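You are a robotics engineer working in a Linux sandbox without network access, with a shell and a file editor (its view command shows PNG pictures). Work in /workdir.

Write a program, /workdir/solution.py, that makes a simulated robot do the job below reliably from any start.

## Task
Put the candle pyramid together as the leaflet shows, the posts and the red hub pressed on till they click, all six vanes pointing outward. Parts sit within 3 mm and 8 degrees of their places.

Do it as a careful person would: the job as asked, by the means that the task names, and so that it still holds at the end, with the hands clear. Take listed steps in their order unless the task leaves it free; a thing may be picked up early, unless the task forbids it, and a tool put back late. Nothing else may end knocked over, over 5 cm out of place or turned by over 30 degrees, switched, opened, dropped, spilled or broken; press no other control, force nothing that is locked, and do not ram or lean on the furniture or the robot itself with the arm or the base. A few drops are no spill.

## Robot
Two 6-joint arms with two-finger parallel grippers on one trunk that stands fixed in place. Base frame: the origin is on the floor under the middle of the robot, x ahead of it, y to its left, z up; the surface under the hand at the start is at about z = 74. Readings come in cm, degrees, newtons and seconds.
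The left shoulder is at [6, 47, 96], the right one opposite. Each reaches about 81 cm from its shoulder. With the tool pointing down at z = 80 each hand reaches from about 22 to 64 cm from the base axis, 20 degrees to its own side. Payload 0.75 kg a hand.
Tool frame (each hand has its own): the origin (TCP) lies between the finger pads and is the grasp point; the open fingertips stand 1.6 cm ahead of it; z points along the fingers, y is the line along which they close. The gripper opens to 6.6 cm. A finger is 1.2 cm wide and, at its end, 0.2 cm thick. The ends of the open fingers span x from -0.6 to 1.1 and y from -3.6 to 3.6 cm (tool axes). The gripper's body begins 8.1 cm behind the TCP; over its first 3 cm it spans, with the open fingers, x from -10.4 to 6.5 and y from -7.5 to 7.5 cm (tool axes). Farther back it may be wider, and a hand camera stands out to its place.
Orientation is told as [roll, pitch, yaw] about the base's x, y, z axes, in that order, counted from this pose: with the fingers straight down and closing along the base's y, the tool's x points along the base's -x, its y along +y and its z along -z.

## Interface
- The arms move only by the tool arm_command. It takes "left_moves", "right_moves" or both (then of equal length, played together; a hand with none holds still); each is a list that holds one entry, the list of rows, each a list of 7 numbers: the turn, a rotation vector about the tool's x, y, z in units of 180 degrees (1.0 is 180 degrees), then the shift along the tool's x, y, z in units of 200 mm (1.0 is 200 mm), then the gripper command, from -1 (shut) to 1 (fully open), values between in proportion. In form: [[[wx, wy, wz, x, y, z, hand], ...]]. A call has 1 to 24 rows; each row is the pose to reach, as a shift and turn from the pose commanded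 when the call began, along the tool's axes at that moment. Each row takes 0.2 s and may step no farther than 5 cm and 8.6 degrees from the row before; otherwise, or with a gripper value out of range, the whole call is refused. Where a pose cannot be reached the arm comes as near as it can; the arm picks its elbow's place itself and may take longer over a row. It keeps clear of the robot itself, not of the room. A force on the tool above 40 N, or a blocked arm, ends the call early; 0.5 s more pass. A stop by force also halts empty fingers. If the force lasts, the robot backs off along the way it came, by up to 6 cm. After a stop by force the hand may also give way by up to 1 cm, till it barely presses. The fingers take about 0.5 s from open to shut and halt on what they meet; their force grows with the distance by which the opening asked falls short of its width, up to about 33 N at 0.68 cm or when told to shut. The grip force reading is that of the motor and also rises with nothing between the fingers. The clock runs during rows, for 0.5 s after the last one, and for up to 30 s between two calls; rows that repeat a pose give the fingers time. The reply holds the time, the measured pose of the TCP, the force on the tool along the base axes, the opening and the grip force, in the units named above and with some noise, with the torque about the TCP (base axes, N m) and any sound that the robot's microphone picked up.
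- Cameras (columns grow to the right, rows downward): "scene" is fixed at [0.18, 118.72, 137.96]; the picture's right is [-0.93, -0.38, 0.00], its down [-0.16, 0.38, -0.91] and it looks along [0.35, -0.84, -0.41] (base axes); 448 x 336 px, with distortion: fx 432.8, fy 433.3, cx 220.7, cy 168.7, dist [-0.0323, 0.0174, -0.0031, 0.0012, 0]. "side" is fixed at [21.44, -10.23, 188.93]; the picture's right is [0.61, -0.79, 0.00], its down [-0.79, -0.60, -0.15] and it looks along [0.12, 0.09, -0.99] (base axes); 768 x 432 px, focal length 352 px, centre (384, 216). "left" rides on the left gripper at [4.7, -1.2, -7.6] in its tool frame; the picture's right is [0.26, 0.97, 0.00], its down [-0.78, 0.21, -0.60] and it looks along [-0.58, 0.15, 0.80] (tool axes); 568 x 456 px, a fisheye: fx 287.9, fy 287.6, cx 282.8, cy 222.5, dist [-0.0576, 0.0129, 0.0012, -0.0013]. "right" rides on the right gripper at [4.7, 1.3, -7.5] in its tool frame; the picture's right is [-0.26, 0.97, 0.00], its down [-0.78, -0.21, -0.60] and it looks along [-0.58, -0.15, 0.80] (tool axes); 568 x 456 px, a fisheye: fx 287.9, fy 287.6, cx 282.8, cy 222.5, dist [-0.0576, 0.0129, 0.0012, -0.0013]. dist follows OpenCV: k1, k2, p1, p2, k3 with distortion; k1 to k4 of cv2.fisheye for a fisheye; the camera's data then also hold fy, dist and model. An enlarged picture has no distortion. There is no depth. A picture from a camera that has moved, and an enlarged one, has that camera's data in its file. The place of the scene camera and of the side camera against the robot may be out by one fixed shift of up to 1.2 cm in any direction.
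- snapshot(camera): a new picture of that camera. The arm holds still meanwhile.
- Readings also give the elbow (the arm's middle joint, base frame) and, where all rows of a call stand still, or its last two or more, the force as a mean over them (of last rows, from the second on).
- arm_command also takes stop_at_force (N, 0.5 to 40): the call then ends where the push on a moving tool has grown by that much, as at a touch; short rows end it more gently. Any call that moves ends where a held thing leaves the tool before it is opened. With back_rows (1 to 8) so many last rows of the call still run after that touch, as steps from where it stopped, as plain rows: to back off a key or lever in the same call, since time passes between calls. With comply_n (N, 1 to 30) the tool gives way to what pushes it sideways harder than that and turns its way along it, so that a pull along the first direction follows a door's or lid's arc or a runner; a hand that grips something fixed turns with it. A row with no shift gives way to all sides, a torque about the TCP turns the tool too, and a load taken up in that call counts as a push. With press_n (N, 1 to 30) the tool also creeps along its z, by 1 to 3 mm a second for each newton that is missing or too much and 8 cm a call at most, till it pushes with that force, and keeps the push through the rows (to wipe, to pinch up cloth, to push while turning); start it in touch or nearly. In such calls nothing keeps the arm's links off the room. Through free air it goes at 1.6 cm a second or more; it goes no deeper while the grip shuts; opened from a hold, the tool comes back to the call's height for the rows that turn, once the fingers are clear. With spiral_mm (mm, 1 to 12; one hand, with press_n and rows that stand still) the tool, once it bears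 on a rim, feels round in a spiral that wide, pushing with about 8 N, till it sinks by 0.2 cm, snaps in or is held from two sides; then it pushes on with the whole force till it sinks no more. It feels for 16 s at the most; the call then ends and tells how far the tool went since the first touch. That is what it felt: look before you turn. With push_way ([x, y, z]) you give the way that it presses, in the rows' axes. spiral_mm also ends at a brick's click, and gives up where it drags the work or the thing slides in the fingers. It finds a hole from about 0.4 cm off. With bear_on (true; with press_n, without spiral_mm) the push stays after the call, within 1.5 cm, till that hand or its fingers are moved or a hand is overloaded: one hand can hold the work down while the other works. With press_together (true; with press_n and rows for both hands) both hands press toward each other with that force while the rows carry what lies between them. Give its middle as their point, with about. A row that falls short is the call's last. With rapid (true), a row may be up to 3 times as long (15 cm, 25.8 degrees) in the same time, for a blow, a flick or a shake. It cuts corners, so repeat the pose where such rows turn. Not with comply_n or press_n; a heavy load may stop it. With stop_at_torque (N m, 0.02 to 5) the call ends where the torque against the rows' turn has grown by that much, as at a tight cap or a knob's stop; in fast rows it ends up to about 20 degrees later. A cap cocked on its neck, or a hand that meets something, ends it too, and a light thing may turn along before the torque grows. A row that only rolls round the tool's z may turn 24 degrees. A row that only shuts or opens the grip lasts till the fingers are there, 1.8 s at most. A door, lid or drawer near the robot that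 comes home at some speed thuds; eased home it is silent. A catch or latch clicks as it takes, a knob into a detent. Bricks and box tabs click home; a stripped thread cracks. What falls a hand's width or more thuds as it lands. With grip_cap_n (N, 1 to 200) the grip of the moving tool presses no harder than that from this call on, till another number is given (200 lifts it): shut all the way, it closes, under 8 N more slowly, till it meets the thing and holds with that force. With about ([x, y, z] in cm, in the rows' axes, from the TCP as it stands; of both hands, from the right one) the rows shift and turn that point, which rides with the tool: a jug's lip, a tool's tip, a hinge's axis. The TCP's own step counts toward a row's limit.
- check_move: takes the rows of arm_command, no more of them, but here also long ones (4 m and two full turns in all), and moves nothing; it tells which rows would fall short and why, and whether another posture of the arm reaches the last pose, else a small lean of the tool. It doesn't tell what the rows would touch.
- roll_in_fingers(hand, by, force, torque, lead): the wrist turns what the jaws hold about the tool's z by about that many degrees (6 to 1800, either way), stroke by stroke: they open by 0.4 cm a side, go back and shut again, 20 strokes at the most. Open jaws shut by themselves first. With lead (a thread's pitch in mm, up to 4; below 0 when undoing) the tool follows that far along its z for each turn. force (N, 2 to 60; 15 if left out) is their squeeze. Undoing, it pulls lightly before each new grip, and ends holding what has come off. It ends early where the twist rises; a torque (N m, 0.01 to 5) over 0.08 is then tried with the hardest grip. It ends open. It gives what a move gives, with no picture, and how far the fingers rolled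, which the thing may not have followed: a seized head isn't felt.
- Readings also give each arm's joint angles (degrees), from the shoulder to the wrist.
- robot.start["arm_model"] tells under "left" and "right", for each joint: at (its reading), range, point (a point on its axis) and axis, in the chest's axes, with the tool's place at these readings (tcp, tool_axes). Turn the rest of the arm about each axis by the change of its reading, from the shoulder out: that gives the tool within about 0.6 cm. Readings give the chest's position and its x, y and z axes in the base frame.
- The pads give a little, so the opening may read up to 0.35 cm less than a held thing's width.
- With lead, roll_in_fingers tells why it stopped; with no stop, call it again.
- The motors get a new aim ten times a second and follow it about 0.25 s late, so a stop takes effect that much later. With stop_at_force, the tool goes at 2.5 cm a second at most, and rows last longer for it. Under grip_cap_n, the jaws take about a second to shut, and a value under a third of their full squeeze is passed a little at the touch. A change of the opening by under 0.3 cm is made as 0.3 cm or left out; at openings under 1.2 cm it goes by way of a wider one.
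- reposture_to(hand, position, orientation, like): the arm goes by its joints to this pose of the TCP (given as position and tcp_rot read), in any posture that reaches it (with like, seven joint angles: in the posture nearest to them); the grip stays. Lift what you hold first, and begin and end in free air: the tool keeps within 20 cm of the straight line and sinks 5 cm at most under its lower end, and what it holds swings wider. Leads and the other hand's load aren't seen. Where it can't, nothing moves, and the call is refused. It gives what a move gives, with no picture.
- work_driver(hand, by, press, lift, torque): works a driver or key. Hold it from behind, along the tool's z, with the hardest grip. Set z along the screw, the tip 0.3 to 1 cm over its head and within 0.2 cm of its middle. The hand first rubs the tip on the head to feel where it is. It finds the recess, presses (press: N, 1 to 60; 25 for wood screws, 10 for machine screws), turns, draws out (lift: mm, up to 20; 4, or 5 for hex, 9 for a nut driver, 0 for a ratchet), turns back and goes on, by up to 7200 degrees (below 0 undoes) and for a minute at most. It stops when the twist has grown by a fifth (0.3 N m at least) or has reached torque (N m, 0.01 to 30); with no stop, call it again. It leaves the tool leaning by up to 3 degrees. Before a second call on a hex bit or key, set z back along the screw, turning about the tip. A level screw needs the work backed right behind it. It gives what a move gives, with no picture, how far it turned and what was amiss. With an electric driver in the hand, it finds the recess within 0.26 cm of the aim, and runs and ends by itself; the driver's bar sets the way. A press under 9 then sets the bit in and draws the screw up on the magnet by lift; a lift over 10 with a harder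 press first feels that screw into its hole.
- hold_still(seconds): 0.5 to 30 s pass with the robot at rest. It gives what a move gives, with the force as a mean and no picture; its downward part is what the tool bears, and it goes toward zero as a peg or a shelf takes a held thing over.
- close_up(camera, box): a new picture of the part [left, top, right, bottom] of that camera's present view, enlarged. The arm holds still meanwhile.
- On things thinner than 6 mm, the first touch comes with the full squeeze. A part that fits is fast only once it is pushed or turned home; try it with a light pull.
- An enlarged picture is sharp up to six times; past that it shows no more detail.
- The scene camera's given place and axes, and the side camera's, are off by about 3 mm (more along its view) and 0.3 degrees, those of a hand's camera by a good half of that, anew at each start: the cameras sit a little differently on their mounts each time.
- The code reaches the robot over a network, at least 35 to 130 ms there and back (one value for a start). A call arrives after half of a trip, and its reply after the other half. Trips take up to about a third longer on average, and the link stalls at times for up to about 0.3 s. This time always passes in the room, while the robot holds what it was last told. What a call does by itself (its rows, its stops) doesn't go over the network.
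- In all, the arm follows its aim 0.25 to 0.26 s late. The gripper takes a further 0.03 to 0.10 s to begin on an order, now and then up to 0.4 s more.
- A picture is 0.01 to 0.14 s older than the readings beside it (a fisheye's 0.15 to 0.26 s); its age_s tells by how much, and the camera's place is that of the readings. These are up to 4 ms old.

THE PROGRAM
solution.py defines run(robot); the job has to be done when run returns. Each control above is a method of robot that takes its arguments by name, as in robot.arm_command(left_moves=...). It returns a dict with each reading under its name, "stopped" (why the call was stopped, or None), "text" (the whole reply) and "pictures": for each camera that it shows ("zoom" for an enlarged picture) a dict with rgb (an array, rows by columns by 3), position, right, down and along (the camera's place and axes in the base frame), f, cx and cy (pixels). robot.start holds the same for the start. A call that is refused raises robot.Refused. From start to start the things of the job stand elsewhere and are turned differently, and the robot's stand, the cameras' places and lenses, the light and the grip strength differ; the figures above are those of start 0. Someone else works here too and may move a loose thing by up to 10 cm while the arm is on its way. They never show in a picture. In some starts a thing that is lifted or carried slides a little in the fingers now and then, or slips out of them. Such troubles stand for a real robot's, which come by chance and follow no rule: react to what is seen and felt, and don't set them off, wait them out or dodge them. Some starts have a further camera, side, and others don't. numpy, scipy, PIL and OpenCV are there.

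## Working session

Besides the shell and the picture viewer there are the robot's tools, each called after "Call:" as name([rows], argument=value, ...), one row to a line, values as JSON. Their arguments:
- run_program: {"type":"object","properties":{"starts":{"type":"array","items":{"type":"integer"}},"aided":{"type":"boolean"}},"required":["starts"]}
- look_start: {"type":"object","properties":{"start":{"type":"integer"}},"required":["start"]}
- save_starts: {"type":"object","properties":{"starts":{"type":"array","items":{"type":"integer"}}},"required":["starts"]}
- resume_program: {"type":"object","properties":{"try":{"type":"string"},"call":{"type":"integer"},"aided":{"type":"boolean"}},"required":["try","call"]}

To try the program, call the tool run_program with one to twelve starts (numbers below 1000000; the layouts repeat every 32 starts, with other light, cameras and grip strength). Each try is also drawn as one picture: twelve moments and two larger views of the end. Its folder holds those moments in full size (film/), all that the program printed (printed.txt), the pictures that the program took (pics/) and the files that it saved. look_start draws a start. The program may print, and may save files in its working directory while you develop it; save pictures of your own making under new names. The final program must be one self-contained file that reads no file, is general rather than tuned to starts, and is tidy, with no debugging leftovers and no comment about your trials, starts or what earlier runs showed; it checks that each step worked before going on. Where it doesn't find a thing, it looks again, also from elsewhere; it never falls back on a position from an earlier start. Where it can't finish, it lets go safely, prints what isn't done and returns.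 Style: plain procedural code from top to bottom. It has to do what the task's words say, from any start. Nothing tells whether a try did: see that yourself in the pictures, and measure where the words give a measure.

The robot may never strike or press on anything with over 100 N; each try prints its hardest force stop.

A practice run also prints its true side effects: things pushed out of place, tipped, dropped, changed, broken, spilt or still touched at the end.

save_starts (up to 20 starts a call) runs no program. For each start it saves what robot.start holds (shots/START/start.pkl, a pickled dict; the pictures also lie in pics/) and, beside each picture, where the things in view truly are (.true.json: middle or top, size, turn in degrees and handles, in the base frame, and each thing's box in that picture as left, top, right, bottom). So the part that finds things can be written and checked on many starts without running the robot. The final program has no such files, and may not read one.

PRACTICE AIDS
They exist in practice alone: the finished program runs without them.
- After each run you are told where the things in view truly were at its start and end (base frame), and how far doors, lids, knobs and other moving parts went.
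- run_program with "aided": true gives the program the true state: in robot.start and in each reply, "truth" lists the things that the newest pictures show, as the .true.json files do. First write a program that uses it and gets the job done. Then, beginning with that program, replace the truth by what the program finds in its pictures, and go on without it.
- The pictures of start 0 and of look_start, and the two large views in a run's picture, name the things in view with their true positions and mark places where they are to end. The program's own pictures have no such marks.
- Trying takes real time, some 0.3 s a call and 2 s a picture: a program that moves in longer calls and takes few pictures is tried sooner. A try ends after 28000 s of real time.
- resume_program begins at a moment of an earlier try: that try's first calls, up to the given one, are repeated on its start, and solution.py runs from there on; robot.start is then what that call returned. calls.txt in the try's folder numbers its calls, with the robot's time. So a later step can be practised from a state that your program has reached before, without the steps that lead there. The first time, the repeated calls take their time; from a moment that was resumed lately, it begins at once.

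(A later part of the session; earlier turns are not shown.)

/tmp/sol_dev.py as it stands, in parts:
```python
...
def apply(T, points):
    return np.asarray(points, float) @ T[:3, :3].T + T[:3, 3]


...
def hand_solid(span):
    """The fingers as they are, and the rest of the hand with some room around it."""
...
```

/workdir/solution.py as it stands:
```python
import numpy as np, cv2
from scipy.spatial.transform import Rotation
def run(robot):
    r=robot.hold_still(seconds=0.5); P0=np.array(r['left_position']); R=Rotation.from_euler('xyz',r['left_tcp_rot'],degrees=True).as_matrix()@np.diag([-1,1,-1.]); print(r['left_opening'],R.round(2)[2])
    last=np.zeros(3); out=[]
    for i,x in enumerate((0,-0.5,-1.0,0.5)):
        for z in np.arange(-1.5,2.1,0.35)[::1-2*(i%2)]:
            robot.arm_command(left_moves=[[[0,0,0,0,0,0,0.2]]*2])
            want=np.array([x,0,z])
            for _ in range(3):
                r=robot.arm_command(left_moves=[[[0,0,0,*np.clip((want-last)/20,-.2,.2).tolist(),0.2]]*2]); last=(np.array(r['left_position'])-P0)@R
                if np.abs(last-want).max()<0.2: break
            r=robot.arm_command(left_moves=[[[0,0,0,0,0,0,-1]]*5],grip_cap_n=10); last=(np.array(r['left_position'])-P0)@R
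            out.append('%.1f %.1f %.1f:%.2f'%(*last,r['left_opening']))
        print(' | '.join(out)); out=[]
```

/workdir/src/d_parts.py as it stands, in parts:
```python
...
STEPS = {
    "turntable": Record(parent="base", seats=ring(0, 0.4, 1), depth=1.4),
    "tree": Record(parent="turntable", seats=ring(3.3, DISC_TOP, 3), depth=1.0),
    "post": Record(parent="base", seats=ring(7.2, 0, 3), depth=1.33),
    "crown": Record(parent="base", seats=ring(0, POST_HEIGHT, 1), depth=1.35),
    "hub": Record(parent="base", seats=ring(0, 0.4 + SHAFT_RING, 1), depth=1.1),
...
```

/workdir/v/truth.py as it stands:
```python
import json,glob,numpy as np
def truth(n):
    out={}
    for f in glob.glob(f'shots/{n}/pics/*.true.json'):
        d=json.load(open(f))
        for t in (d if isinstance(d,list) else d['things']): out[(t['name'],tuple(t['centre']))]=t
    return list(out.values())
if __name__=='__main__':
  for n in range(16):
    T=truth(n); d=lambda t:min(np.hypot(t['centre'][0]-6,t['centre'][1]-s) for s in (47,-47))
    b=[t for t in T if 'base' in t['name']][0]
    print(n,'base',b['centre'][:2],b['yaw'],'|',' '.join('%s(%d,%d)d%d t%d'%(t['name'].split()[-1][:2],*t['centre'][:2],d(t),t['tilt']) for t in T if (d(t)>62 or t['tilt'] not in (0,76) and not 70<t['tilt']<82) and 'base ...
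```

```bash
cd /workdir && cat v/dev.py v/exp9.py v/x1.py build.py; cat src/g_room.py
```

```text
np.set_printoptions(precision=2,suppress=True,linewidth=200)
import pickle as _pk, time as _tm, os as _os, re as _re
class Trace:
    def __init__(s,robot,n=0): s._r=robot; s.start=robot.start; s.Refused=robot.Refused; s.n=n; s.t=0; s.last=None
    def __getattr__(s,name):
        f=getattr(s._r,name)
        def g(**k):
            s.n+=1
            try: r=f(**k)
            except s.Refused as e: say('    REFUSED',name,str(e)[:150]); raise
            s.t=r.get('time_s',s.t); s.last=r
            extra=[l for l in r.get('text','').split('\n') if _re.search('click|thud|crack|sound|heard|slid|left the',l)]
            if r.get('stopped') or extra: say('   ',name,'STOP=%s'%str(r.get('stopped'))[:110],[e[:60] for e in extra if e[:7]!='stopped'])
            return r
        return g
DBG=Record(saved=-1,n=0,moves=[],robot=None)
_log=open('log.txt','w')
def say(*a): print('[%d %.0fs]'%(DBG.robot.n,DBG.robot.t),*a,flush=True,file=_log)
def snap(tag,view,items=()):
    im=view.rgb[:,:,::-1].copy()
    for S,T in items:
        E=seen_edges(view,S,T,most=1500)
        for p in E.pixels.round().astype(int): im[p[1]:p[1]+2,p[0]:p[0]+1]=(255,60,255)
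    DBG.n+=1; cv2.putText(im,'%d %s'%(DBG.n,tag),(4,20),0,0.65,(0,255,255),2); cv2.imwrite('d%03d_%s.jpg'%(DBG.n,tag.split()[0]),im,[1,85])
_look=look; _looks=open('looks.txt','w')
def look(arm,*a,**k):
    v=_look(arm,*a,**k); print(__import__('json').dumps([arm.side,v.joints.tolist(),v.opening]),file=_looks,flush=True); return v
_follow=follow
def follow(arm,path,*a,**k):
    s=_follow(arm,path,*a,**k)
    if s: say('follow:',s,arm.q-path[-1])
    return s
_refit=refit
def refit(world,views,part,*a,**k):
    t=_tm.time(); old=pose_of(part); f=_refit(world,views,part,*a,**k); m=MIDDLES[part.kind]
    snap('%s %.2f n%d'%(part.kind,f.score,f.count),views[-1],[(SHAPES[part.kind],f.pose)])
    say('  d%d fit'%DBG.n,part.kind,views[-1].arm.side[0],'%.2f n%d'%(f.score,f.count),'turn',turn_of(f.pose@inv(old)).round(1),'shift',apply(f.pose,m)-apply(old,m),'%.1fs'%(_tm.time()-t))
    return f
_settle=settle
def settle(arm,point,*a,**k):
    f=arm.force; m=point-arm.pose[:3,3]; r=_settle(arm,point,*a,**k); say('  settle',(100*m).round(),f.round(),'->',(100*(point-arm.pose[:3,3])).round(),arm.force.round()); return r
_go=go
def go(world,arm,goal,*a,**k):
    r=_go(world,arm,goal,*a,**k)
    if not r: say('go failed',arm.side,arm.q,goal)
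    return r
def save(world):
    arms=list(world.arms.values()); keep=[(a.robot,a.reply) for a in arms]; r=world.robot
    if r.n==DBG.saved: return
    for a in arms: a.robot=None; a.reply=None
    world.robot=None; lens=[a.lens for a in arms]; DBG.saved=r.n
    for a in arms: a.lens={**a.lens,'rgb':np.zeros(a.lens['rgb'].shape[:2]+(0,),np.uint8)}
    class P(_pk.Pickler):
        def reducer_override(s,o):
            if isinstance(o,Record): return (__import__('argparse').Namespace,(),o.__dict__)
            return NotImplemented
    with open('ck_%d_%.1f.pkl'%(r.n,r.t),'wb') as f: P(f).dump((world,r.n))
    for a,(x,y),l in zip(arms,keep,lens): a.robot,a.reply,a.lens=x,y,l
    world.robot=r
def restore(robot):
    class U(_pk.Unpickler):
        def find_class(s,m,n): return Record if n=='Namespace' else super().find_class(m,n)
    import glob
    st=robot.hold_still(seconds=0.5); t=st['time_s']; best=None
    for f in sorted(glob.glob('/workdir/runs/*/ck_*.pkl')):
        dt=abs(float(f.split('_')[-1][:-4])-t)
        if dt<40:
            world,n=U(open(f,'rb')).load()
            d=sum(norm(a.read[:3,3]-st[a.side+'_position']) for a in world.arms.values())+dt/100
            if best is None or d<=best[0]: best=(d,world,n,f)
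    d,world,n,f=best; print('restored',f,round(d,2),t)
    robot=DBG.robot=world.robot=Trace(robot,n+1); robot.t=t
    for a in world.arms.values(): a.robot=robot; a.reply=st; take_reading(a,st); a.aim=None
    for p in world.parts: p.failures=0
    world.spoiled={}; h=first_of(world,'hub')
    if h.parent is not None and h.parent.kind=='turntable': h.seat=h.parent.seat@h.seat; h.parent=h.parent.parent
    if 'patch' in globals(): patch(world)
    return world
def logged(name,fmt):
    f=globals()[name]
    def g(*a,**k):
        t=_tm.time(); r=f(*a,**k); say(name,fmt(r,*a),'(%.0fs)'%(_tm.time()-t)); return r
    globals()[name]=g
def _w(w): return 'cost %.1f %s by %d'%(w.cost,w.act,w.by)+(' %s tilt %d w%.1f/%.1f at %s'%(w.arm.side,angle(w.stance.pose[:3,2],-EZ),w.grasp.width,w.grasp.plain.width,w.part.pose[:2,3].round()) if w.act=='pick' else ' tilt %d'%angle(w.stance.pose[:3,2],-EZ) if w.act=='place' else ' %s %s'%(w.arm.side,w.shift) if w.act=='drag' else ' w%.1f'%w.grasp.width)
for _n in ('drag','pick','hand_over','place'): logged(_n,lambda r,W,p,w:'%s %s open %s clicks %d'%(p.kind,r,[a.opening for a in W.arms.values()],sum(a.clicks for a in W.arms.values())))
logged('swing',lambda r,W,p,by:'%s %d %s'%(p.kind,by,r))

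def quiet(name,report):
    f=globals()[name]
    def g(world,part,seat,*a,**k):
        global look,refit
        vs=[]; fs=[]; lk,rf=look,refit
        def look(*a,**k): vs.append(lk(*a,**k)); return vs[-1]
        def refit(*a,**k): fs.append(_refit(*a,**k)); return fs[-1]
        try: r=f(world,part,seat,*a,**k)
        finally: look,refit=lk,rf
        for v in vs: snap(name[4:],v,[(x.shape,x.pose) for x in fs]+([(SHAPES[part.kind],pose_of(part))] if len(fs)==1 else []))
        t=tip_of(part.kind); sc=' '.join('%.2f/%d'%(x.score,x.count) for x in fs)
        if r is None or r is GONE: say('  d%d'%DBG.n,name[4:],'NOT SEEN' if r is None else 'NOT SEEN GONE',part.kind,sc)
        elif name=='see_seat': say('  d%d'%DBG.n,'seat',part.kind,len(vs),sc,(100*(apply(pose_of(part),t)-apply(r,t))).round(),turn_of(pose_of(part)@inv(r)).round(1))
        else: say('  d%d'%DBG.n,'amiss',part.kind,sc,(100*r.aside[:2]).round(),'h %d lean %.1f'%(100*r.height,r.lean))
        return r
    globals()[name]=g
quiet('see_seat',0); quiet('see_amiss',0)
_push=push_down
def push_down(arm,start,point,force,play=0.0,aside=ORIGIN):
    r=_push(arm,start,point,force,play,aside); say('    push',force,(100*aside[:2]).round(),'read',(100*(arm.pose-links(arm.shoulder,start)[2])[:3,3]).round(),(arm.q-start).round(1),np.round(arm.reply.get(arm.side+'_mean force',arm.force),1)); return r

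logged('next_way',lambda r,W,k:'== %s %s'%(k,_w(r) if r.cost<np.inf else 'NO WAY'))
logged('look_for_lost',lambda r,W:'parts %d'%len(W.parts))
logged('set_down',lambda r,W,a:str(r)); logged('inspect',lambda r,W:str(r)); logged('sits_well',lambda r,W,p,*a:'%s %s'%(p.kind,r))
logged('take_stock',lambda r,W,v:'%s views %d %s'%(r,len(v),' '.join('%s%s'%(p.kind[:4],'?'*p.lost) for p in W.parts if is_loose(p) and (p.lost or not r))))
logged('tune_by_base',lambda r,W,*a:'%s table %.2f %s'%(None if r is None else r[:3,3],W.table,W.tuning.reshape(2,12)[:,:6].ravel()))
logged('press_again',lambda r,W:'missing %d'%missing_clicks(W))
_next_step=next_step
def next_step(world):
    save(world); n=sum(p.parent is not None for p in world.parts)
    if n>DBG.most: DBG.most,DBG.since=n,DBG.robot.t
    if _os.path.exists('/workdir/STOP') or DBG.stop(world) or DBG.robot.t-DBG.since>DBG.patience: raise SystemExit
    return _next_step(world)
DBG.stop=lambda world:False; DBG.most=-1; DBG.patience=420
def run(robot):
    import resource,traceback
    try:
        if 'arm_model' not in robot.start or robot.start.get('time_s',1)>0: world=restore(robot)
        else:
            DBG.robot=Trace(robot); world=new_world(DBG.robot)
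            if not survey(world): print('NO BASE'); return
            for p in world.parts: say('  :',p.kind,p.pose[:3,3].round(1),p.pose[:3,2].round(2))
            save(world); say('surveyed; MB',resource.getrusage(0).ru_maxrss//1024)
        if not any(p.parent or p.holder for p in world.parts): turn_base(world)
        assemble(world); finish(world); say('end; MB',resource.getrusage(0).ru_maxrss//1024)
    except SystemExit: print('stopped by request at',DBG.most,'parts')
    except Exception: print(traceback.format_exc()[-1500:])

_step_to=step_to
def step_to(part,goal,height,free=True):
    r=_step_to(part,goal,height,free)
    if part.kind=='crown' and height<2: say('    step',round(height,2),round(r.aside,2),round(r.height,2),turn_of(pose_of(part)@inv(goal)).round(1))
    return r
_set_fingers=set_fingers
def set_fingers(arm,span,rows,force=FULL_GRIP):
    r=_set_fingers(arm,span,rows,force)
    if span==0: say('    shut',force,arm.opening,arm.reply[arm.side+'_grasp_force'])
    return r
import numpy as np
CAP=10
def run(robot):
    rng=np.random.default_rng(1); robot.hold_still(seconds=0.5); out=[]; last=np.zeros(3)
    for k in range(40):
        r=robot.arm_command(left_moves=[[[0,0,0,0,0,0,-1]]*5],grip_cap_n=CAP); out.append((r['left_opening'],round(r['time_s']),np.round(r['left_position'],1).tolist()))
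        if r['left_opening']<1: break
        robot.arm_command(left_moves=[[[0,0,0,0,0,0,g] for g in (-0.3,-0.25,-0.2,-0.1,0,0.15,0.3,0.3)]])
        new=np.array([rng.uniform(-.4,.4),0.45*(-1)**k,rng.uniform(-.4,.4)]); d=(new-last)/20; last=new
        robot.arm_command(left_moves=[[[0,0,0,*d.tolist(),0.3]]*3])
    print([o[0] for o in out]); print(out[:8])
DBG.stop=lambda world: is_seated(first_of(world,'hub'))
import glob,sys
def source(upto="zzz"):
    fs=sorted(glob.glob('/workdir/src/*.py'),key=lambda f:f.split('/')[-1].split('_')[0])
    return ''.join(open(f).read() for f in fs if f.split('/')[-1]<upto)
def load(upto='zzz'):
    import types
    m=types.ModuleType('S'); src=source(upto); open('/tmp/S_src.py','w').write(src)
    exec(compile(src,'/tmp/S_src.py','exec'),m.__dict__); sys.modules['S']=m; return m
if __name__=='__main__':
    src=source()
    for f in sys.argv[1:]: src+='\n\n'+open(f).read()
    open('/workdir/solution.py','w').write(src); print(len(src.splitlines()),'lines')


# --------------------------------------------------------- keeping clear of things

FAR = 2.5


def box_corners(xs, ys, zs):
    return np.array([(x, y, z) for x in xs for y in ys for z in zs], float)


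def cloud_of(bodies, spacing):
    """Points on the faces of convex bodies."""
    points = []
    for corners in bodies:
        for a, b, c in corners[ConvexHull(corners).simplices]:
            count = int(1.5 * max(norm(b - a), norm(c - b), norm(a - c)) / spacing) + 1
            u, v = np.mgrid[:count + 1, :count + 1].reshape(2, -1) / count
            points.append((a + u[:, None] * (b - a) + v[:, None] * (c - a))[u + v < 1.001])
    points = np.vstack(points)
    return points[np.unique((points / spacing).round(), axis=0, return_index=True)[1]].astype(np.float32)


def solid(bodies, spacing):
    corners = np.vstack(bodies)
    return Record(planes=np.array([piece(c) for c in bodies], np.float32), corners=corners, low=corners.min(0),
                  high=corners.max(0), bodies=bodies, cloud=cloud_of(bodies, spacing))


def finger_corners(span):
    cuts = ((1.6, -0.5, 0.85, 0, 0.2), (-4.3, -2.7, 2.8, 0.3, 3.1), (-7, -2.7, 2.8, 0.3, 3.1))
    finger = np.vstack([box_corners((x0, x1), (span / 2 + y0, span / 2 + y1), [z]) for z, x0, x1, y0, y1 in cuts])
    return [finger, finger * [1, -1, 1]]


@lru_cache(None)
def hand_solid(span):
    """The fingers as they are, and the rest of the hand with some room around it."""
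    camera_box = np.vstack([box_corners([x], (-3, 3), zs) for x, zs in ((-11.2, (-9.1, -13.2)), (-6, (-10.8, -14.2)),
                                                                        (-3, (-10.8, -13.5)))])
    return solid(finger_corners(span) + [box_corners((-2.7, 2.7), (-7.9, 7.9), (-6.7, -10.6)),
                                         box_corners((2, 6.9), (-3.1, 3.1), (-6.6, -10.3)), camera_box,
                                         box_corners((-4.3, 3.6), (-3.4, 3.4), (-8.5, -24))], 1.0)


SOLIDS = {kind: solid(S.corners, {"base": 0.6, "leaflet": 1.3}.get(kind, 0.35 if kind in STEPS else 0.5))
          for kind, S in SHAPES.items()}
SWEEP = np.array([polar(r, a, z) for r in np.arange(5, 11.7, 1.1) for a in range(0, 360, 6) for z in (2.58 - r / 10, 2.58 + r / 10)])
STAND = cloud_of([box_corners((14, 18), (-58, 58), (74, 84))], 1.2)


def gap(body, T, cloud):
    """The distance from a solid at the pose T to the nearest point of the cloud, up to FAR."""
    local = (cloud - T[:3, 3].astype(np.float32)) @ T[:3, :3].astype(np.float32)
    local = local[((local > body.low - FAR) & (local < body.high + FAR)).all(1)]
    if not len(local):
        return FAR
    planes = body.planes.transpose(1, 0, 2)
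    return min(FAR, (planes[..., :3] @ local.T + planes[..., 3:]).max(0).min())


def pose_of(part):
    if part.holder:
        return part.holder.pose @ part.grip
    return pose_of(part.parent) @ part.seat if part.parent else part.pose


def arm_cloud(arm, q, span):
    elbow, wrist, T, _ = links(arm.shoulder, q)
    middles = np.vstack([np.linspace(arm.shoulder, elbow, 9), np.linspace(elbow, wrist, 9)])
    return np.vstack([apply(T, hand_solid(round(span, 1)).cloud)] + [middles + 4 * way for way in (*np.eye(3), *-np.eye(3))])


def room_of(world, without=(), more=()):
    """What a hand has to keep clear of."""
    clouds = [apply(pose_of(part), SOLIDS[part.kind].cloud) for part in world.parts if part not in without]
    return Record(cloud=np.vstack([STAND, world.fixtures, *clouds, *more]).astype(np.float32), table=world.table)


def room_for(world, arm):
    other = other_arm(world, arm)
    return room_of(world, [arm.load], [arm_cloud(other, other.q, other.opening)])


def sweep_of_vanes(world):
    """Where the seated vanes may be if the rotor has turned unseen."""
    hub = first_of(world, "hub")
    return [Record(cloud=apply(pose_of(hub), SWEEP).astype(np.float32), table=0)] if hub and riders(world, hub) else []


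def other_arm(world, arm):
    return world.arms["left" if arm.side == "right" else "right"]


def free_arms(world, spot):
    return sorted((arm for arm in world.arms.values() if not arm.load), key=lambda arm: norm(arm.shoulder - spot))


def body_gap(room, body, T):
    return min(gap(body, T, room.cloud), (body.corners @ T[2, :3]).min() + T[2, 3] - room.table)


def arm_gap(room, arm, q, span, load=None):
    """How far the forearm, the hand and what it holds stay from everything else."""
    elbow, wrist, T, _ = links(arm.shoulder, q)
    least = body_gap(room, hand_solid(round(span, 1)), T)
    if load and least > 0:
        least = min(least, body_gap(room, SOLIDS[load.kind], T @ load.grip))
    if least > 0:
        way, off = unit(elbow - wrist).astype(np.float32), room.cloud - wrist.astype(np.float32)
        along = off @ way
        near = np.einsum("ij,ij->i", off, off) - along ** 2 + (along - np.clip(along, 0, FOREARM)) ** 2
        least = min(least, np.sqrt(max(near.min(), 0)) - 4.5)
    return least


def travel(arm, q0, q1):
    """About how far any point of the hand goes between two postures."""
    return norm((q1 - q0) * [1.0, 1.0, 0.8, 0.35, 0.38, 0.25])


def route(world, arm, goal, span, margin):
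    """Postures that lead clear of everything to the goal, or None."""
    rooms = [room_for(world, arm)] + sweep_of_vanes(world) * (margin > 1)
    rooms += [Record(cloud=STAND, table=world.table + world.unknown)] * int(world.unknown > 0)
    ends = [arm.q, goal]
    end_gaps = np.array([[arm_gap(room, arm, q, span, arm.load) for q in ends] for room in rooms])

    def free(q):
        wanted = (end_gaps - 0.15 + [margin ** 2 / 20 * travel(arm, q, end) for end in ends]).min(1)
        return all(arm_gap(room, arm, q, span, arm.load) >= min(least, margin) for room, least in zip(rooms, wanted))

    def passable(q0, q1):
        shares = np.linspace(0, 1, int(travel(arm, q0, q1) / 1.5) + 3)[1:-1]
        return all(free(q0 + share * (q1 - q0)) for share in world.chance.permutation(shares))

    nodes, lengths = list(ends), {}
    for batch in range(4):
        for end in ends:
            T = links(arm.shoulder, end)[2]
            for up, back in ((4, 0), (9, 0), (16, 3), (24, 6), (0, 5), (3, 10), (10, 12)):
                shift = up * EZ - back * T[:3, 2] + world.chance.normal(0, 2 * batch, 3)
                q = nearest_posture(arm, shifted(T, shift) @ spin(world.chance.normal(0, 8 * batch, 3)), end)
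                if q is not None and free(q):
                    nodes.append(q)
        while True:
            table = [[lengths.get((min(i, k), max(i, k)), travel(arm, a, b) + 6) for k, b in enumerate(nodes)]
                     for i, a in enumerate(nodes)]
            total, before = dijkstra(table, indices=0, return_predecessors=True)
            if not np.isfinite(total[1]):
                break
            chain = [1]
            while chain[0]:
                chain.insert(0, before[chain[0]])
            legs = [leg for leg in map(tuple, np.sort([chain[:-1], chain[1:]], 0).T) if leg not in lengths]
            for i, k in legs:
                lengths[i, k] = table[i][k] if passable(nodes[i], nodes[k]) else np.inf
                if np.isinf(lengths[i, k]):
                    break
            else:
                return [nodes[k] for k in chain[1:]]
    return None
```

```bash
cd /workdir && cat > v/exp9.py <<'E'
import numpy as np
CAP=10
def run(robot):
    rng=np.random.default_rng(1); r=robot.hold_still(seconds=0.5); out=[]; last=np.zeros(3)
    print(r['left_position'],r['left_opening'])
    r=robot.arm_command(left_moves=[[[0,0,0,0,0,-2.0/20,0.3]]*3]); print(r['left_position'])
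    r=robot.arm_command(left_moves=[[[0,0,0,0,0,0.7/20,0.3]]*3]); print(r['left_position'])
    for k in range(16):
        r=robot.arm_command(left_moves=[[[0,0,0,0,0,0,-1]]*5],grip_cap_n=CAP); out.append((r['left_opening'],round(r['time_s']),np.round(r['left_position'],1).tolist()))
        if r['left_opening']<1: break
        robot.arm_command(left_moves=[[[0,0,0,0,0,0,g] for g in (-0.3,-0.25,-0.2,-0.1,0,0.15,0.3,0.3)]])
        new=np.array([rng.uniform(-.4,.4),0.45*(-1)**k,rng.uniform(-.4,.4)]); d=(new-last)/20; last=new
        robot.arm_command(left_moves=[[[0,0,0,*d.tolist(),0.3]]*3])
    print([o[0] for o in out]); print(out[:8])
E
cp v/exp9.py solution.py; v/L 042_start92 95 115 | cut -c1-200; cat src/d_parts.py | sed -n 1,135p | grep -n -i -A6 "tree" | head -60
```

```text
[98 180s]   d9 amiss turntable 0.77/487 0.77/338 [ 4. -1.] h 3 lean 0.8
[101 185s]   d10 amiss turntable 0.75/573 0.72/367 [ 2. -1.] h 1 lean 0.0
[101 185s] sits_well turntable True (3s)
[101 185s] place turntable True open [1.78, 6.61] clicks 0 (49s)
[101 185s] next_way == tree cost 0.5 pick by 0 left tilt 45 w2.3/2.3 at [40. 39.] (0s)
[107 193s]   d11 fit tree l 0.72 n119 turn [ 0.9 -0.5  0. ] shift [-0.02  0.02 -0.04] 0.0s
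[109 195s]   d12 fit tree l 0.71 n240 turn [ 0.1 -0.5  0. ] shift [-0.03  0.02  0.02] 0.0s
[110 197s]   settle [-5. -7.  5.] [-4.  1.  4.] -> [-5. -7.  5.] [-4.  1.  4.]
[111 201s]     arm_command STOP=None ['heard: thud, thud, thud, thud']
[111 201s]     shut 10 0.0 18.7
[113 205s] pick tree False open [1.71, 6.61] clicks 0 (25s)
34:def tree_shape():
35-    return joined(turned(pin(1.0) + [(0.75, 0), (0.75, 0.8)], "wood"),
36-                  turned([(0.75, 0.8), (1.34, 0.8), (1.34, 1.1), (0.93, 2.45), (1.14, 2.45), (1.14, 2.7), (0.7, 4.0),
37-                          (0.85, 4.0), (0.85, 4.2), (0.1, 5.8), (0, 5.8)], "green"))
38-
39-
40-def post_shape():
--
82:SHAPES = {"base": base_shape(), "turntable": turntable_shape(), "tree": tree_shape(), "post": post_shape(),
83-          "crown": crown_shape(), "hub": hub_shape(), "vane": vane_shape(), "candle": candle_shape(),
84-          "vane head": head_shape(), "leaflet": leaflet_shape(), "wide rack": slab(oblong(16.4, 3), 0, 1.7, "rack"),
85-          "long rack": joined(slab(oblong(18.9, 2.2), 0, 1.8, "rack"), *[placed(square_hole(0.71, 1.8), frame(x * EX)) for x in (-7, 0, 7)])}
86:MIDDLES = {"base": ORIGIN, "turntable": 3 * EZ, "tree": 2.4 * EZ, "post": 6.7 * EZ, "crown": EZ, "hub": EZ,
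87-           "vane": np.array([3.0, 0, 1.1]), "candle": 3.6 * EZ, "vane head": 0.6 * EZ, "leaflet": 2 * EX + 3 * EZ,
88-           "wide rack": EZ, "long rack": EZ}
89-
90-
91-def ring(radius, z, count, first=0.0):
92-    return [spin((first + 360 * k / count) * EZ) @ frame([radius, 0, z]) for k in range(count)]
--
98:    "tree": Record(parent="turntable", seats=ring(3.3, DISC_TOP, 3), depth=1.0),
99-    "post": Record(parent="base", seats=ring(7.2, 0, 3), depth=1.33),
100-    "crown": Record(parent="base", seats=ring(0, POST_HEIGHT, 1), depth=1.35),
101-    "hub": Record(parent="base", seats=ring(0, 0.4 + SHAFT_RING, 1), depth=1.1),
102-    "vane": Record(parent="hub", seats=ring(3.2, HUB_TOP, 6), depth=1.2),
103-    "candle": Record(parent="base", seats=ring(8.8, 0.21, 3, 60), depth=1.29),
104-}
```

Call:
resume_program(try="042_start92", call=110)

```text
start 92: the program ran to its end; ended at 211 s after 7 calls; force stops 0; side effects: none; picture: runs/048_start92/film.png
truly, at the start (base frame, cm): pyramid base middle [53.6, -2.3, 75.9], turned 7.0 degrees; turntable middle [65.0, 18.2, 84.2], turned -90.0 degrees; fir tree middle [39.8, 38.6, 77.4], turned -75.0 degrees; candle middle [43.5, -31.3, 77.7], turned -90.0 degrees; fir tree middle [38.2, 12.9, 77.4], turned 179.0 degrees; candle middle [43.5, -36.8, 77.7], turned -90.0 degrees; fir tree middle [52.9, 24.7, 77.4], turned -78.0 degrees; candle middle [43.5, -42.3, 77.7], turned -90.0 degrees; three-armed crown middle [65.7, 33.5, 75.3], turned 83.0 degrees; vane middle [54.7, -32.6, 75.3], turned 27.0 degrees; vane middle [61.0, -22.0, 75.5], turned 74.0 degrees; vane middle [69.0, -23.2, 76.3], turned -90.0 degrees; vane middle [65.0, -45.7, 75.1], turned -132.0 degrees; vane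 middle [78.1, -31.2, 75.1], turned -54.0 degrees; vane middle [65.3, -34.2, 75.5], turned -138.0 degrees; post middle [46.0, 36.7, 82.4], turned -90.0 degrees
truly, at the end (base frame, cm): pyramid base middle [53.6, -2.3, 75.9], turned 7.0 degrees; turntable middle [53.6, -2.3, 85.2], turned -83.0 degrees; fir tree middle [42.9, 40.8, 75.2], turned -39.0 degrees; candle middle [43.5, -31.3, 77.7], turned -90.0 degrees; fir tree middle [38.2, 12.9, 77.4], turned 179.0 degrees; candle middle [43.5, -36.8, 77.7], turned -90.0 degrees; fir tree middle [52.9, 24.7, 77.4], turned -78.0 degrees; candle middle [43.5, -42.3, 77.7], turned -90.0 degrees; three-armed crown middle [65.7, 33.5, 75.3], turned 83.0 degrees; vane middle [54.7, -32.6, 75.3], turned 27.0 degrees; vane middle [61.0, -22.0, 75.5], turned 74.0 degrees; vane middle [69.0, -23.2, 76.3], turned -90.0 degrees; vane middle [65.0, -45.7, 75.1], turned -132.0 degrees; vane middle [78.1, -31.2, 75.1], turned -54.0 degrees; vane middle [65.3, -34.2, 75.5], turned -138.0 degrees; post middle [46.0, 36.7, 82.4], turned -90.0 degrees
[39.52, 37.53, 77.81] 4.3
[38.43, 37.84, 79.02]
[38.47, 37.84, 78.69]
[2.2, 0.0]
[(2.2, 204, [38.6, 37.8, 78.7]), (0.0, 211, [39.0, 38.3, 78.4])]
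```

```bash
cd /workdir && cat v/t28.py; python3 v/t28.py tree 30 | tail -30
```

```text
import glob,re,sys
kind=sys.argv[1]; rows=[]
for f in sorted(glob.glob('/workdir/runs/*/log.txt')):
    run=f.split('/')[-2]
    if int(run[:3])<int(sys.argv[2]): continue
    L=open(f).read().split('\n'); 
    for i,l in enumerate(L):
        m=re.search(r'next_way == %s cost (\S+) pick by 0 (\w+) tilt (\d+) w(\S+)'%kind,l)
        if not m: continue
        j=i+1; sh=None; st=''; ev=[]; res=''
        while j<len(L):
            x=L[j]
            if 'settle' in x and sh is None: st=x.split('->')[1].split(']')[0]+']'
            if 'shut' in x and sh is None: sh=x.split('shut')[1].split()
            if 'thud' in x or 'left the tool' in x: ev.append(('shut' if sh is None else 'lift' if not res else 'carry')+('/thud' if 'thud' in x else ''))
            if re.search(r'\] pick %s'%kind,x): res=x.split()[4]
            if re.search(r'\] (place|hand_over) ',x) or res=='False' or 'look_for_lost' in x or 'take_stock' in x: end=' '.join(x.split()[2:5]); break
            j+=1
        if sh: rows.append((m[4],int(m[3]),run,sh,st,res,ev,end))
for r in sorted(rows):
    if len(sys.argv)<4 or r[6] or r[5]!='True' or 'True' not in r[7]: print(*r)
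import collections
print(len(rows),sorted(collections.Counter((r[0],r[1]//10*10,r[3][0]) for r in rows).items()))
2.3/2.3 64 040_start30 ['10', '2.17', '8.4']  [  4. -10.   2.] True [] place tree True
2.3/2.3 64 040_start41 ['10', '2.04', '9.6']  [ 3. -5. -5.] True [] place tree True
2.3/2.3 64 040_start53 ['10', '2.21', '7.5']  [ -7. -11.   8.] True [] place tree True
2.3/2.3 64 040_start57 ['10', '1.94', '8.9']  [-5. -1.  3.] True [] place tree True
2.3/2.3 64 042_start64 ['10', '1.95', '8.5']  [9. 7. 2.] True [] place tree True
2.3/2.3 64 042_start66 ['10', '2.18', '8.1']  [-3.  1.  2.] True [] place tree True
2.3/2.3 64 042_start68 ['10', '2.22', '8.0']  [-4.  2.  1.] True [] place tree True
2.3/2.3 64 042_start73 ['10', '1.94', '8.7']  [-7. -9.  6.] True [] place tree True
2.3/2.3 64 042_start90 ['10', '2.19', '8.5']  [ 6.  2. 10.] True [] place tree True
2.3/2.3 65 039_start17 ['10', '2.07', '9.3']  [ 3. -3.  1.] True [] place tree True
2.3/2.3 65 039_start18 ['10', '2.21', '7.4']  [-1. -4. 11.] True [] place tree True
2.3/2.3 65 039_start20 ['10', '2.1', '8.3']  [ 2. -3.  7.] True [] place tree True
2.3/2.3 65 039_start21 ['10', '2.07', '9.0']  [ 3. -1.  5.] True [] place tree True
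2.3/2.3 65 039_start23 ['10', '2.11', '9.0']  [  7.  -2. -11.] True [] place tree True
2.3/2.3 65 039_start24 ['10', '2.06', '8.8']  [ 3. 10.  5.] True [] place tree True
2.3/2.3 65 039_start25 ['10', '2.11', '8.9']  [ 2. -5. -2.] True [] place tree True
2.3/2.3 65 039_start25 ['10', '2.22', '8.0']  [ 2. -8. 11.] True [] place tree True
2.3/2.3 65 040_start29 ['10', '2.24', '9.0']  [11.  5. -4.] True [] place tree True
2.3/2.3 65 040_start50 ['10', '1.98', '8.4']  [2. 1. 4.] True [] place tree True
2.3/2.3 65 040_start56 ['10', '2.01', '8.8']  [-4.  7. 12.] True [] place tree True
2.3/2.3 65 040_start57 ['10', '2.22', '8.3']  [ 0.  5. 12.] True [] place tree True
2.3/2.3 65 042_start55 ['10', '2.2', '9.3']  [-1. 11. -9.] True [] place tree True
2.3/2.3 65 042_start69 ['10', '1.96', '8.8']  [-8.  4. -2.] True [] place tree True
2.3/2.3 65 042_start85 ['10', '2.12', '9.6']  [-14.   4.  -2.] True [] place tree True
2.3/2.3 65 042_start92 ['10', '2.27', '8.0']  [-0.  4. 12.] True [] place tree True
2.3/2.3 74 039_start25 ['10', '2.21', '8.7']  [3. 2. 2.] True [] place tree False
2.8/2.3 21 042_start69 ['10', '2.31', '8.2']  [ 5. 10. -9.] True [] place tree True
2.8/2.3 30 042_start73 ['10', '2.23', '8.8']  [-3. -4.  3.] True [] place tree True
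3.2/2.3 42 042_start90 ['10', '2.42', '9.4']  [-2.  4.  1.] True [] place tree True
119 [(('0.8/1.7', 60, '10'), 1), (('1.2/1.7', 40, '10'), 1), (('1.7/1.7', 30, '10'), 7), (('1.7/1.7', 40, '10'), 6), (('1.7/1.7', 50, '10'), 5), (('1.7/1.7', 60, '10'), 4), (('1.7/1.7', 70, '10'), 1), (('2.3/2.3', 20, '10'), 3), (('2.3/2.3', 30, '10'), 9), (('2.3/2.3', 40, '10'), 39), (('2.3/2.3', 50, '10'), 12), (('2.3/2.3', 60, '10'), 27), (('2.3/2.3', 70, '10'), 1), (('2.8/2.3', 20, '10'), 1), (('2.8/2.3', 30, '10'), 1), (('3.2/2.3', 40, '10'), 1)]
```

```bash
cd /workdir && python3 v/t28.py post 36 bad | cut -c1-220| tail -30; python3 v/t28.py candle 36 bad | cut -c1-220 | tail -20;  python3 v/t28.py turntable 36 bad | cut -c1-220 | tail; python3 v/t28.py tree 36 bad | cut -c1-220 | tail -22
```

```text
1.6/1.6 65 040_start50 ['10', '1.25', '7.6']  [-1.  3. -8.] True [] place post 1
1.6/1.6 74 039_start21 ['10', '1.17', '8.9']  [ 4.  1. -6.] True [] place post 1
1.6/1.6 74 039_start26 ['10', '1.39', '8.7']  [ 7. -2. -7.] True [] place post 1
1.6/1.6 74 039_start27 ['10', '1.15', '8.8']  [5. 7. 5.] True [] place post 1
1.6/1.6 74 040_start53 ['10', '1.15', '11.0']  [ 2.  0. 13.] True [] place post 1
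1.6/1.6 74 042_start66 ['10', '1.39', '8.5']  [-4.  1.  3.] True [] place post 1
1.6/1.6 74 042_start85 ['10', '1.24', '10.5']  [-8. -1. -1.] True [] place post 1
1.6/1.6 75 039_start16 ['10', '1.17', '11.1']  [-1.  9.  5.] True [] place post 1
1.6/1.6 75 039_start17 ['10', '1.13', '9.9']  [-5. -2. -2.] True [] place post 1
1.6/1.6 75 039_start19 ['10', '1.15', '10.3']  [-7.  2.  2.] True [] place post 1
1.6/1.6 75 039_start22 ['10', '1.13', '10.8']  [1. 3. 0.] True [] place post 1
1.6/1.6 75 040_start29 ['10', '1.17', '11.9']  [14.  4.  4.] True [] place post 1
1.6/1.6 75 040_start35 ['10', '1.41', '8.8']  [-20.  16.  -0.] True [] place post 1
1.6/1.6 75 042_start55 ['10', '1.39', '8.7']  [-11.   2.   2.] True [] place post 1
1.6/1.6 75 042_start65 ['10', '1.13', '10.3']  [ 0. -4. -6.] True [] place post 1
1.6/1.6 75 042_start67 ['10', '1.13', '10.2']  [-2. -2.  1.] True [] place post 1
1.6/1.6 75 042_start86 ['10', '1.11', '11.0']  [-8.  4.  8.] True [] place post 1
1.8/1.8 24 040_start56 ['10', '1.41', '8.5']  [-8.  1.  9.] True [] place post 1
1.8/1.8 24 042_start64 ['10', '1.66', '8.9']  [3. 9. 6.] True [] place post 1
1.8/1.8 24 042_start69 ['10', '1.43', '9.2']  [ 3. 11. -1.] True [] place post 1
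1.8/1.8 25 039_start16 ['10', '1.41', '8.4']  [4. 9. 5.] True [] place post 1
1.8/1.8 25 039_start24 ['10', '1.68', '9.6']  [ 3.  9. 10.] True [] place post 1
1.8/1.8 25 042_start73 ['10', '1.45', '9.3']  [2. 1. 6.] True [] place post 1
1.8/1.8 25 042_start73 ['10', '1.48', '8.3']  [-3.  7.  6.] True [] place post 1
1.8/1.8 34 039_start21 ['10', '1.46', '8.7']  [-8. -6. -1.] True [] place post 1
1.8/1.8 34 039_start24 ['10', '1.45', '8.9']  [8. 2. 2.] True [] place post 1
1.8/1.8 34 040_start56 ['10', '1.41', '9.0']  [-3.  7. -1.] True [] place post 1
1.8/1.8 34 042_start69 ['10', '1.43', '10.6']  [-14.  -3.  -2.] True [] place post 1
1.8/1.8 84 039_start23 ['10', '1.69', '8.4']  [-3. -1.  2.] True [] place post 1
99 [(('1.6/1.6', 0, '10'), 6), (('1.6/1.6', 10, '10'), 23), (('1.6/1.6', 20, '10'), 2), (('1.6/1.6', 30, '10'), 7), (('1.6/1.6', 40, '10'), 16), (('1.6/1.6', 50, '10'), 8), (('1.6/1.6', 60, '10'), 9), (('1.6/1.6', 70, '1
0.9/1.4 30 042_start86 ['10', '2.23', '9.5']  [  5.  13. -19.] False [] pick candle False
1.4/1.4 34 039_start22 ['10', '1.33', '8.0']  [-6. -2. 12.] True [] take_stock False views
1.4/1.4 54 039_start19 ['10', '1.25', '10.7']  [-1.  1.  1.] True [] place candle False
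72 [(('0.9/1.4', 30, '10'), 1), (('1.4/1.4', 0, '10'), 2), (('1.4/1.4', 10, '10'), 1), (('1.4/1.4', 30, '10'), 7), (('1.4/1.4', 40, '10'), 15), (('1.4/1.4', 50, '10'), 16), (('1.4/1.4', 60, '10'), 20), (('1.4/1.4', 70, '
36 [(('0.5/0.5', 10, '200'), 3), (('0.5/0.5', 20, '200'), 14), (('0.5/0.5', 30, '200'), 14), (('0.5/0.5', 40, '200'), 2), (('0.5/0.5', 80, '200'), 3)]
1.7/1.7 34 039_start24 ['10', '2.2', '9.5']  [ 1.  3. -2.] False [] pick tree False
1.7/1.7 34 040_start56 ['10', '0.0', '16.0']  [ -5.  -2. -13.] False ['shut'] pick tree False
1.7/1.7 34 042_start64 ['10', '2.21', '9.5']  [1. 6. 8.] False [] pick tree False
1.7/1.7 34 042_start73 ['10', '0.0', '0.0']  [ -7.   3. -12.] False ['shut'] pick tree False
1.7/1.7 45 042_start68 ['10', '1.96', '8.3']  [-1. -0. -9.] True ['lift/thud', 'lift'] take_stock False views
1.7/1.7 55 040_start30 ['10', '1.9', '9.1']  [-0. -6.  2.] True ['lift', 'lift'] take_stock True views
1.7/1.7 55 040_start41 ['10', '2.06', '9.1']  [5. 4. 3.] True ['carry/thud', 'carry'] place tree False
1.7/1.7 55 042_start73 ['10', '2.03', '9.7']  [-6.  2. -3.] True ['lift', 'lift'] take_stock True views
1.7/1.7 65 042_start90 ['10', '1.96', '9.2']  [ 1. -9.  3.] True ['carry/thud', 'carry'] place tree False
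2.3/2.3 45 042_start92 ['10', '0.0', '18.7']  [-5. -7.  5.] False ['shut/thud'] pick tree False
2.3/2.3 54 039_start19 ['10', '2.23', '7.7']  [ -1.   1. -11.] True ['lift', 'lift'] take_stock True views
2.3/2.3 55 039_start22 ['10', '0.0', '11.1']  [ 6.  2. 11.] False [] pick tree False
2.3/2.3 55 040_start58 ['10', '2.23', '8.6']  [ -1.   1. -14.] True [] place tree False
2.3/2.3 74 039_start25 ['10', '2.21', '8.7']  [3. 2. 2.] True [] place tree False
119 [(('0.8/1.7', 60, '10'), 1), (('1.2/1.7', 40, '10'), 1), (('1.7/1.7', 30, '10'), 7), (('1.7/1.7', 40, '10'), 6), (('1.7/1.7', 50, '10'), 5), (('1.7/1.7', 60, '10'), 4), (('1.7/1.7', 70, '10'), 1), (('2.3/2.3', 20, '1
```

```bash
cd /workdir && cat > /tmp/t.py <<'E'
from sv import *
hub=apply(inv(STEPS['vane'].seats[0]),SOLIDS['hub'].cloud).astype(np.float32)
for g in GRASPS['vane']:
    if g.final and g.plain is g:
        print(g.shut[:3,2].round(2),g.shut[:3,0].round(2),[round(float(gap(hand_solid(s),g.shut,hub)),2) for s in (1.1,1.6,2.2)])
E
./py /tmp/t.py; sed -n 55,80p src/d_parts.py; v/L 042_start66 560 900 | grep -v "fit\|settle\|push\|seat\|amiss" | cut -c1-170 | head -50
```

```text
[ 0.87  0.   -0.5 ] [-0.5   0.   -0.87] [-0.41, -0.16, 0.14]
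[ 0.87  0.   -0.5 ] [ 0.5  -0.    0.87] [-0.41, -0.16, 0.14]
[ 0.71  0.   -0.71] [-0.71  0.   -0.71] [-0.24, -0.08, 0.11]
[ 0.71  0.   -0.71] [ 0.71 -0.    0.71] [-0.22, -0.08, 0.17]
[ 0.5   0.   -0.87] [-0.87  0.   -0.5 ] [0.09, 0.11, 0.1]
[ 0.5   0.   -0.87] [ 0.87 -0.    0.5 ] [0.09, 0.2, 0.2]
[ 0.26  0.   -0.97] [-0.97  0.   -0.26] [0.19, 0.19, 0.19]
[ 0.26  0.   -0.97] [ 0.97 -0.    0.26] [0.27, 0.27, 0.27]
[ 0.  0. -1.] [-1.  0.  0.] [0.37, 0.37, 0.37]
[ 0.  0. -1.] [ 1. -0.  0.] [0.37, 0.37, 0.37]
[-0.26  0.   -0.97] [-0.97  0.    0.26] [0.21, 0.21, 0.21]
[-0.26  0.   -0.97] [ 0.97  0.   -0.26] [0.2, 0.2, 0.21]
[-0.5   0.   -0.87] [-0.87  0.    0.5 ] [0.16, 0.17, 0.15]
[-0.5   0.   -0.87] [ 0.87  0.   -0.5 ] [0.16, 0.17, 0.15]
[-0.71  0.   -0.71] [-0.71  0.    0.71] [0.19, 0.18, 0.18]
[-0.71  0.   -0.71] [ 0.71  0.   -0.71] [0.1, 0.1, 0.13]
                  turned([(1.09, HUB_TOP), (1.09, 2.98), (0.35, 3.55), (0.65, 3.95), (0.08, 4.52), (0, 4.52)], "brass"))


def head_shape():
    """A vane without its blade."""
    return joined(slab(oblong(0.66, 0.66), -1.2, 0, "wood", 0.05), slab(oblong(1.13, 1.13), 0, 1.96, "wood", 0.12))


def vane_shape():
    half = [(1.2, 0.69), (7.64, 2.12), (8.16, 1.9), (8.38, 1.39)]
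    blade = slab([(x, -y) for x, y in half] + half[::-1], -0.1, 0.1, "wood")
    stem = placed(turned([(0.32, 0.57), (0.32, 1.83), (0, 1.83)], "wood"), spin(90 * EY))
    return joined(head_shape(), placed(joined(blade, stem), frame(1.18 * EZ) @ PITCH))


def candle_shape():
    return turned([(0, 0), (0.58, 0), (0.675, 0.1), (0.675, 6.6), (0.15, 7.3), (0, 7.3)], "red")


def leaflet_shape():
    """The leaning board with its stand; the origin is the middle of its lower edge."""
    stand = block([(x, y, z) for y in (-12, 12) for x, z in ((2, 0), (LEAF[0], LEAF[1] - 2), (28, 0))], "white")
    board = block([(x + dx, y, z) for y in (-21, 21) for x, z in ((0, 0.3), LEAF) for dx in (0, 0.3)], "white")
    return shape([board.edges], [], np.concatenate([board.pieces, stand.pieces]), board.corners + stand.corners)


[614 1008s] place vane False open [1.09, 6.6] clicks 4 (130s)
[615 1008s] next_way == vane cost 5.4 place by 0 tilt 59 (0s)
[672 1070s] place vane False open [1.09, 6.6] clicks 4 (136s)
[673 1070s] next_way == vane cost 12.2 pass by 0 w0.2 (0s)
[684 1090s]     shut 200 0.07 32.2
[686 1094s] hand_over vane True open [2.48, 0.07] clicks 4 (41s)
```

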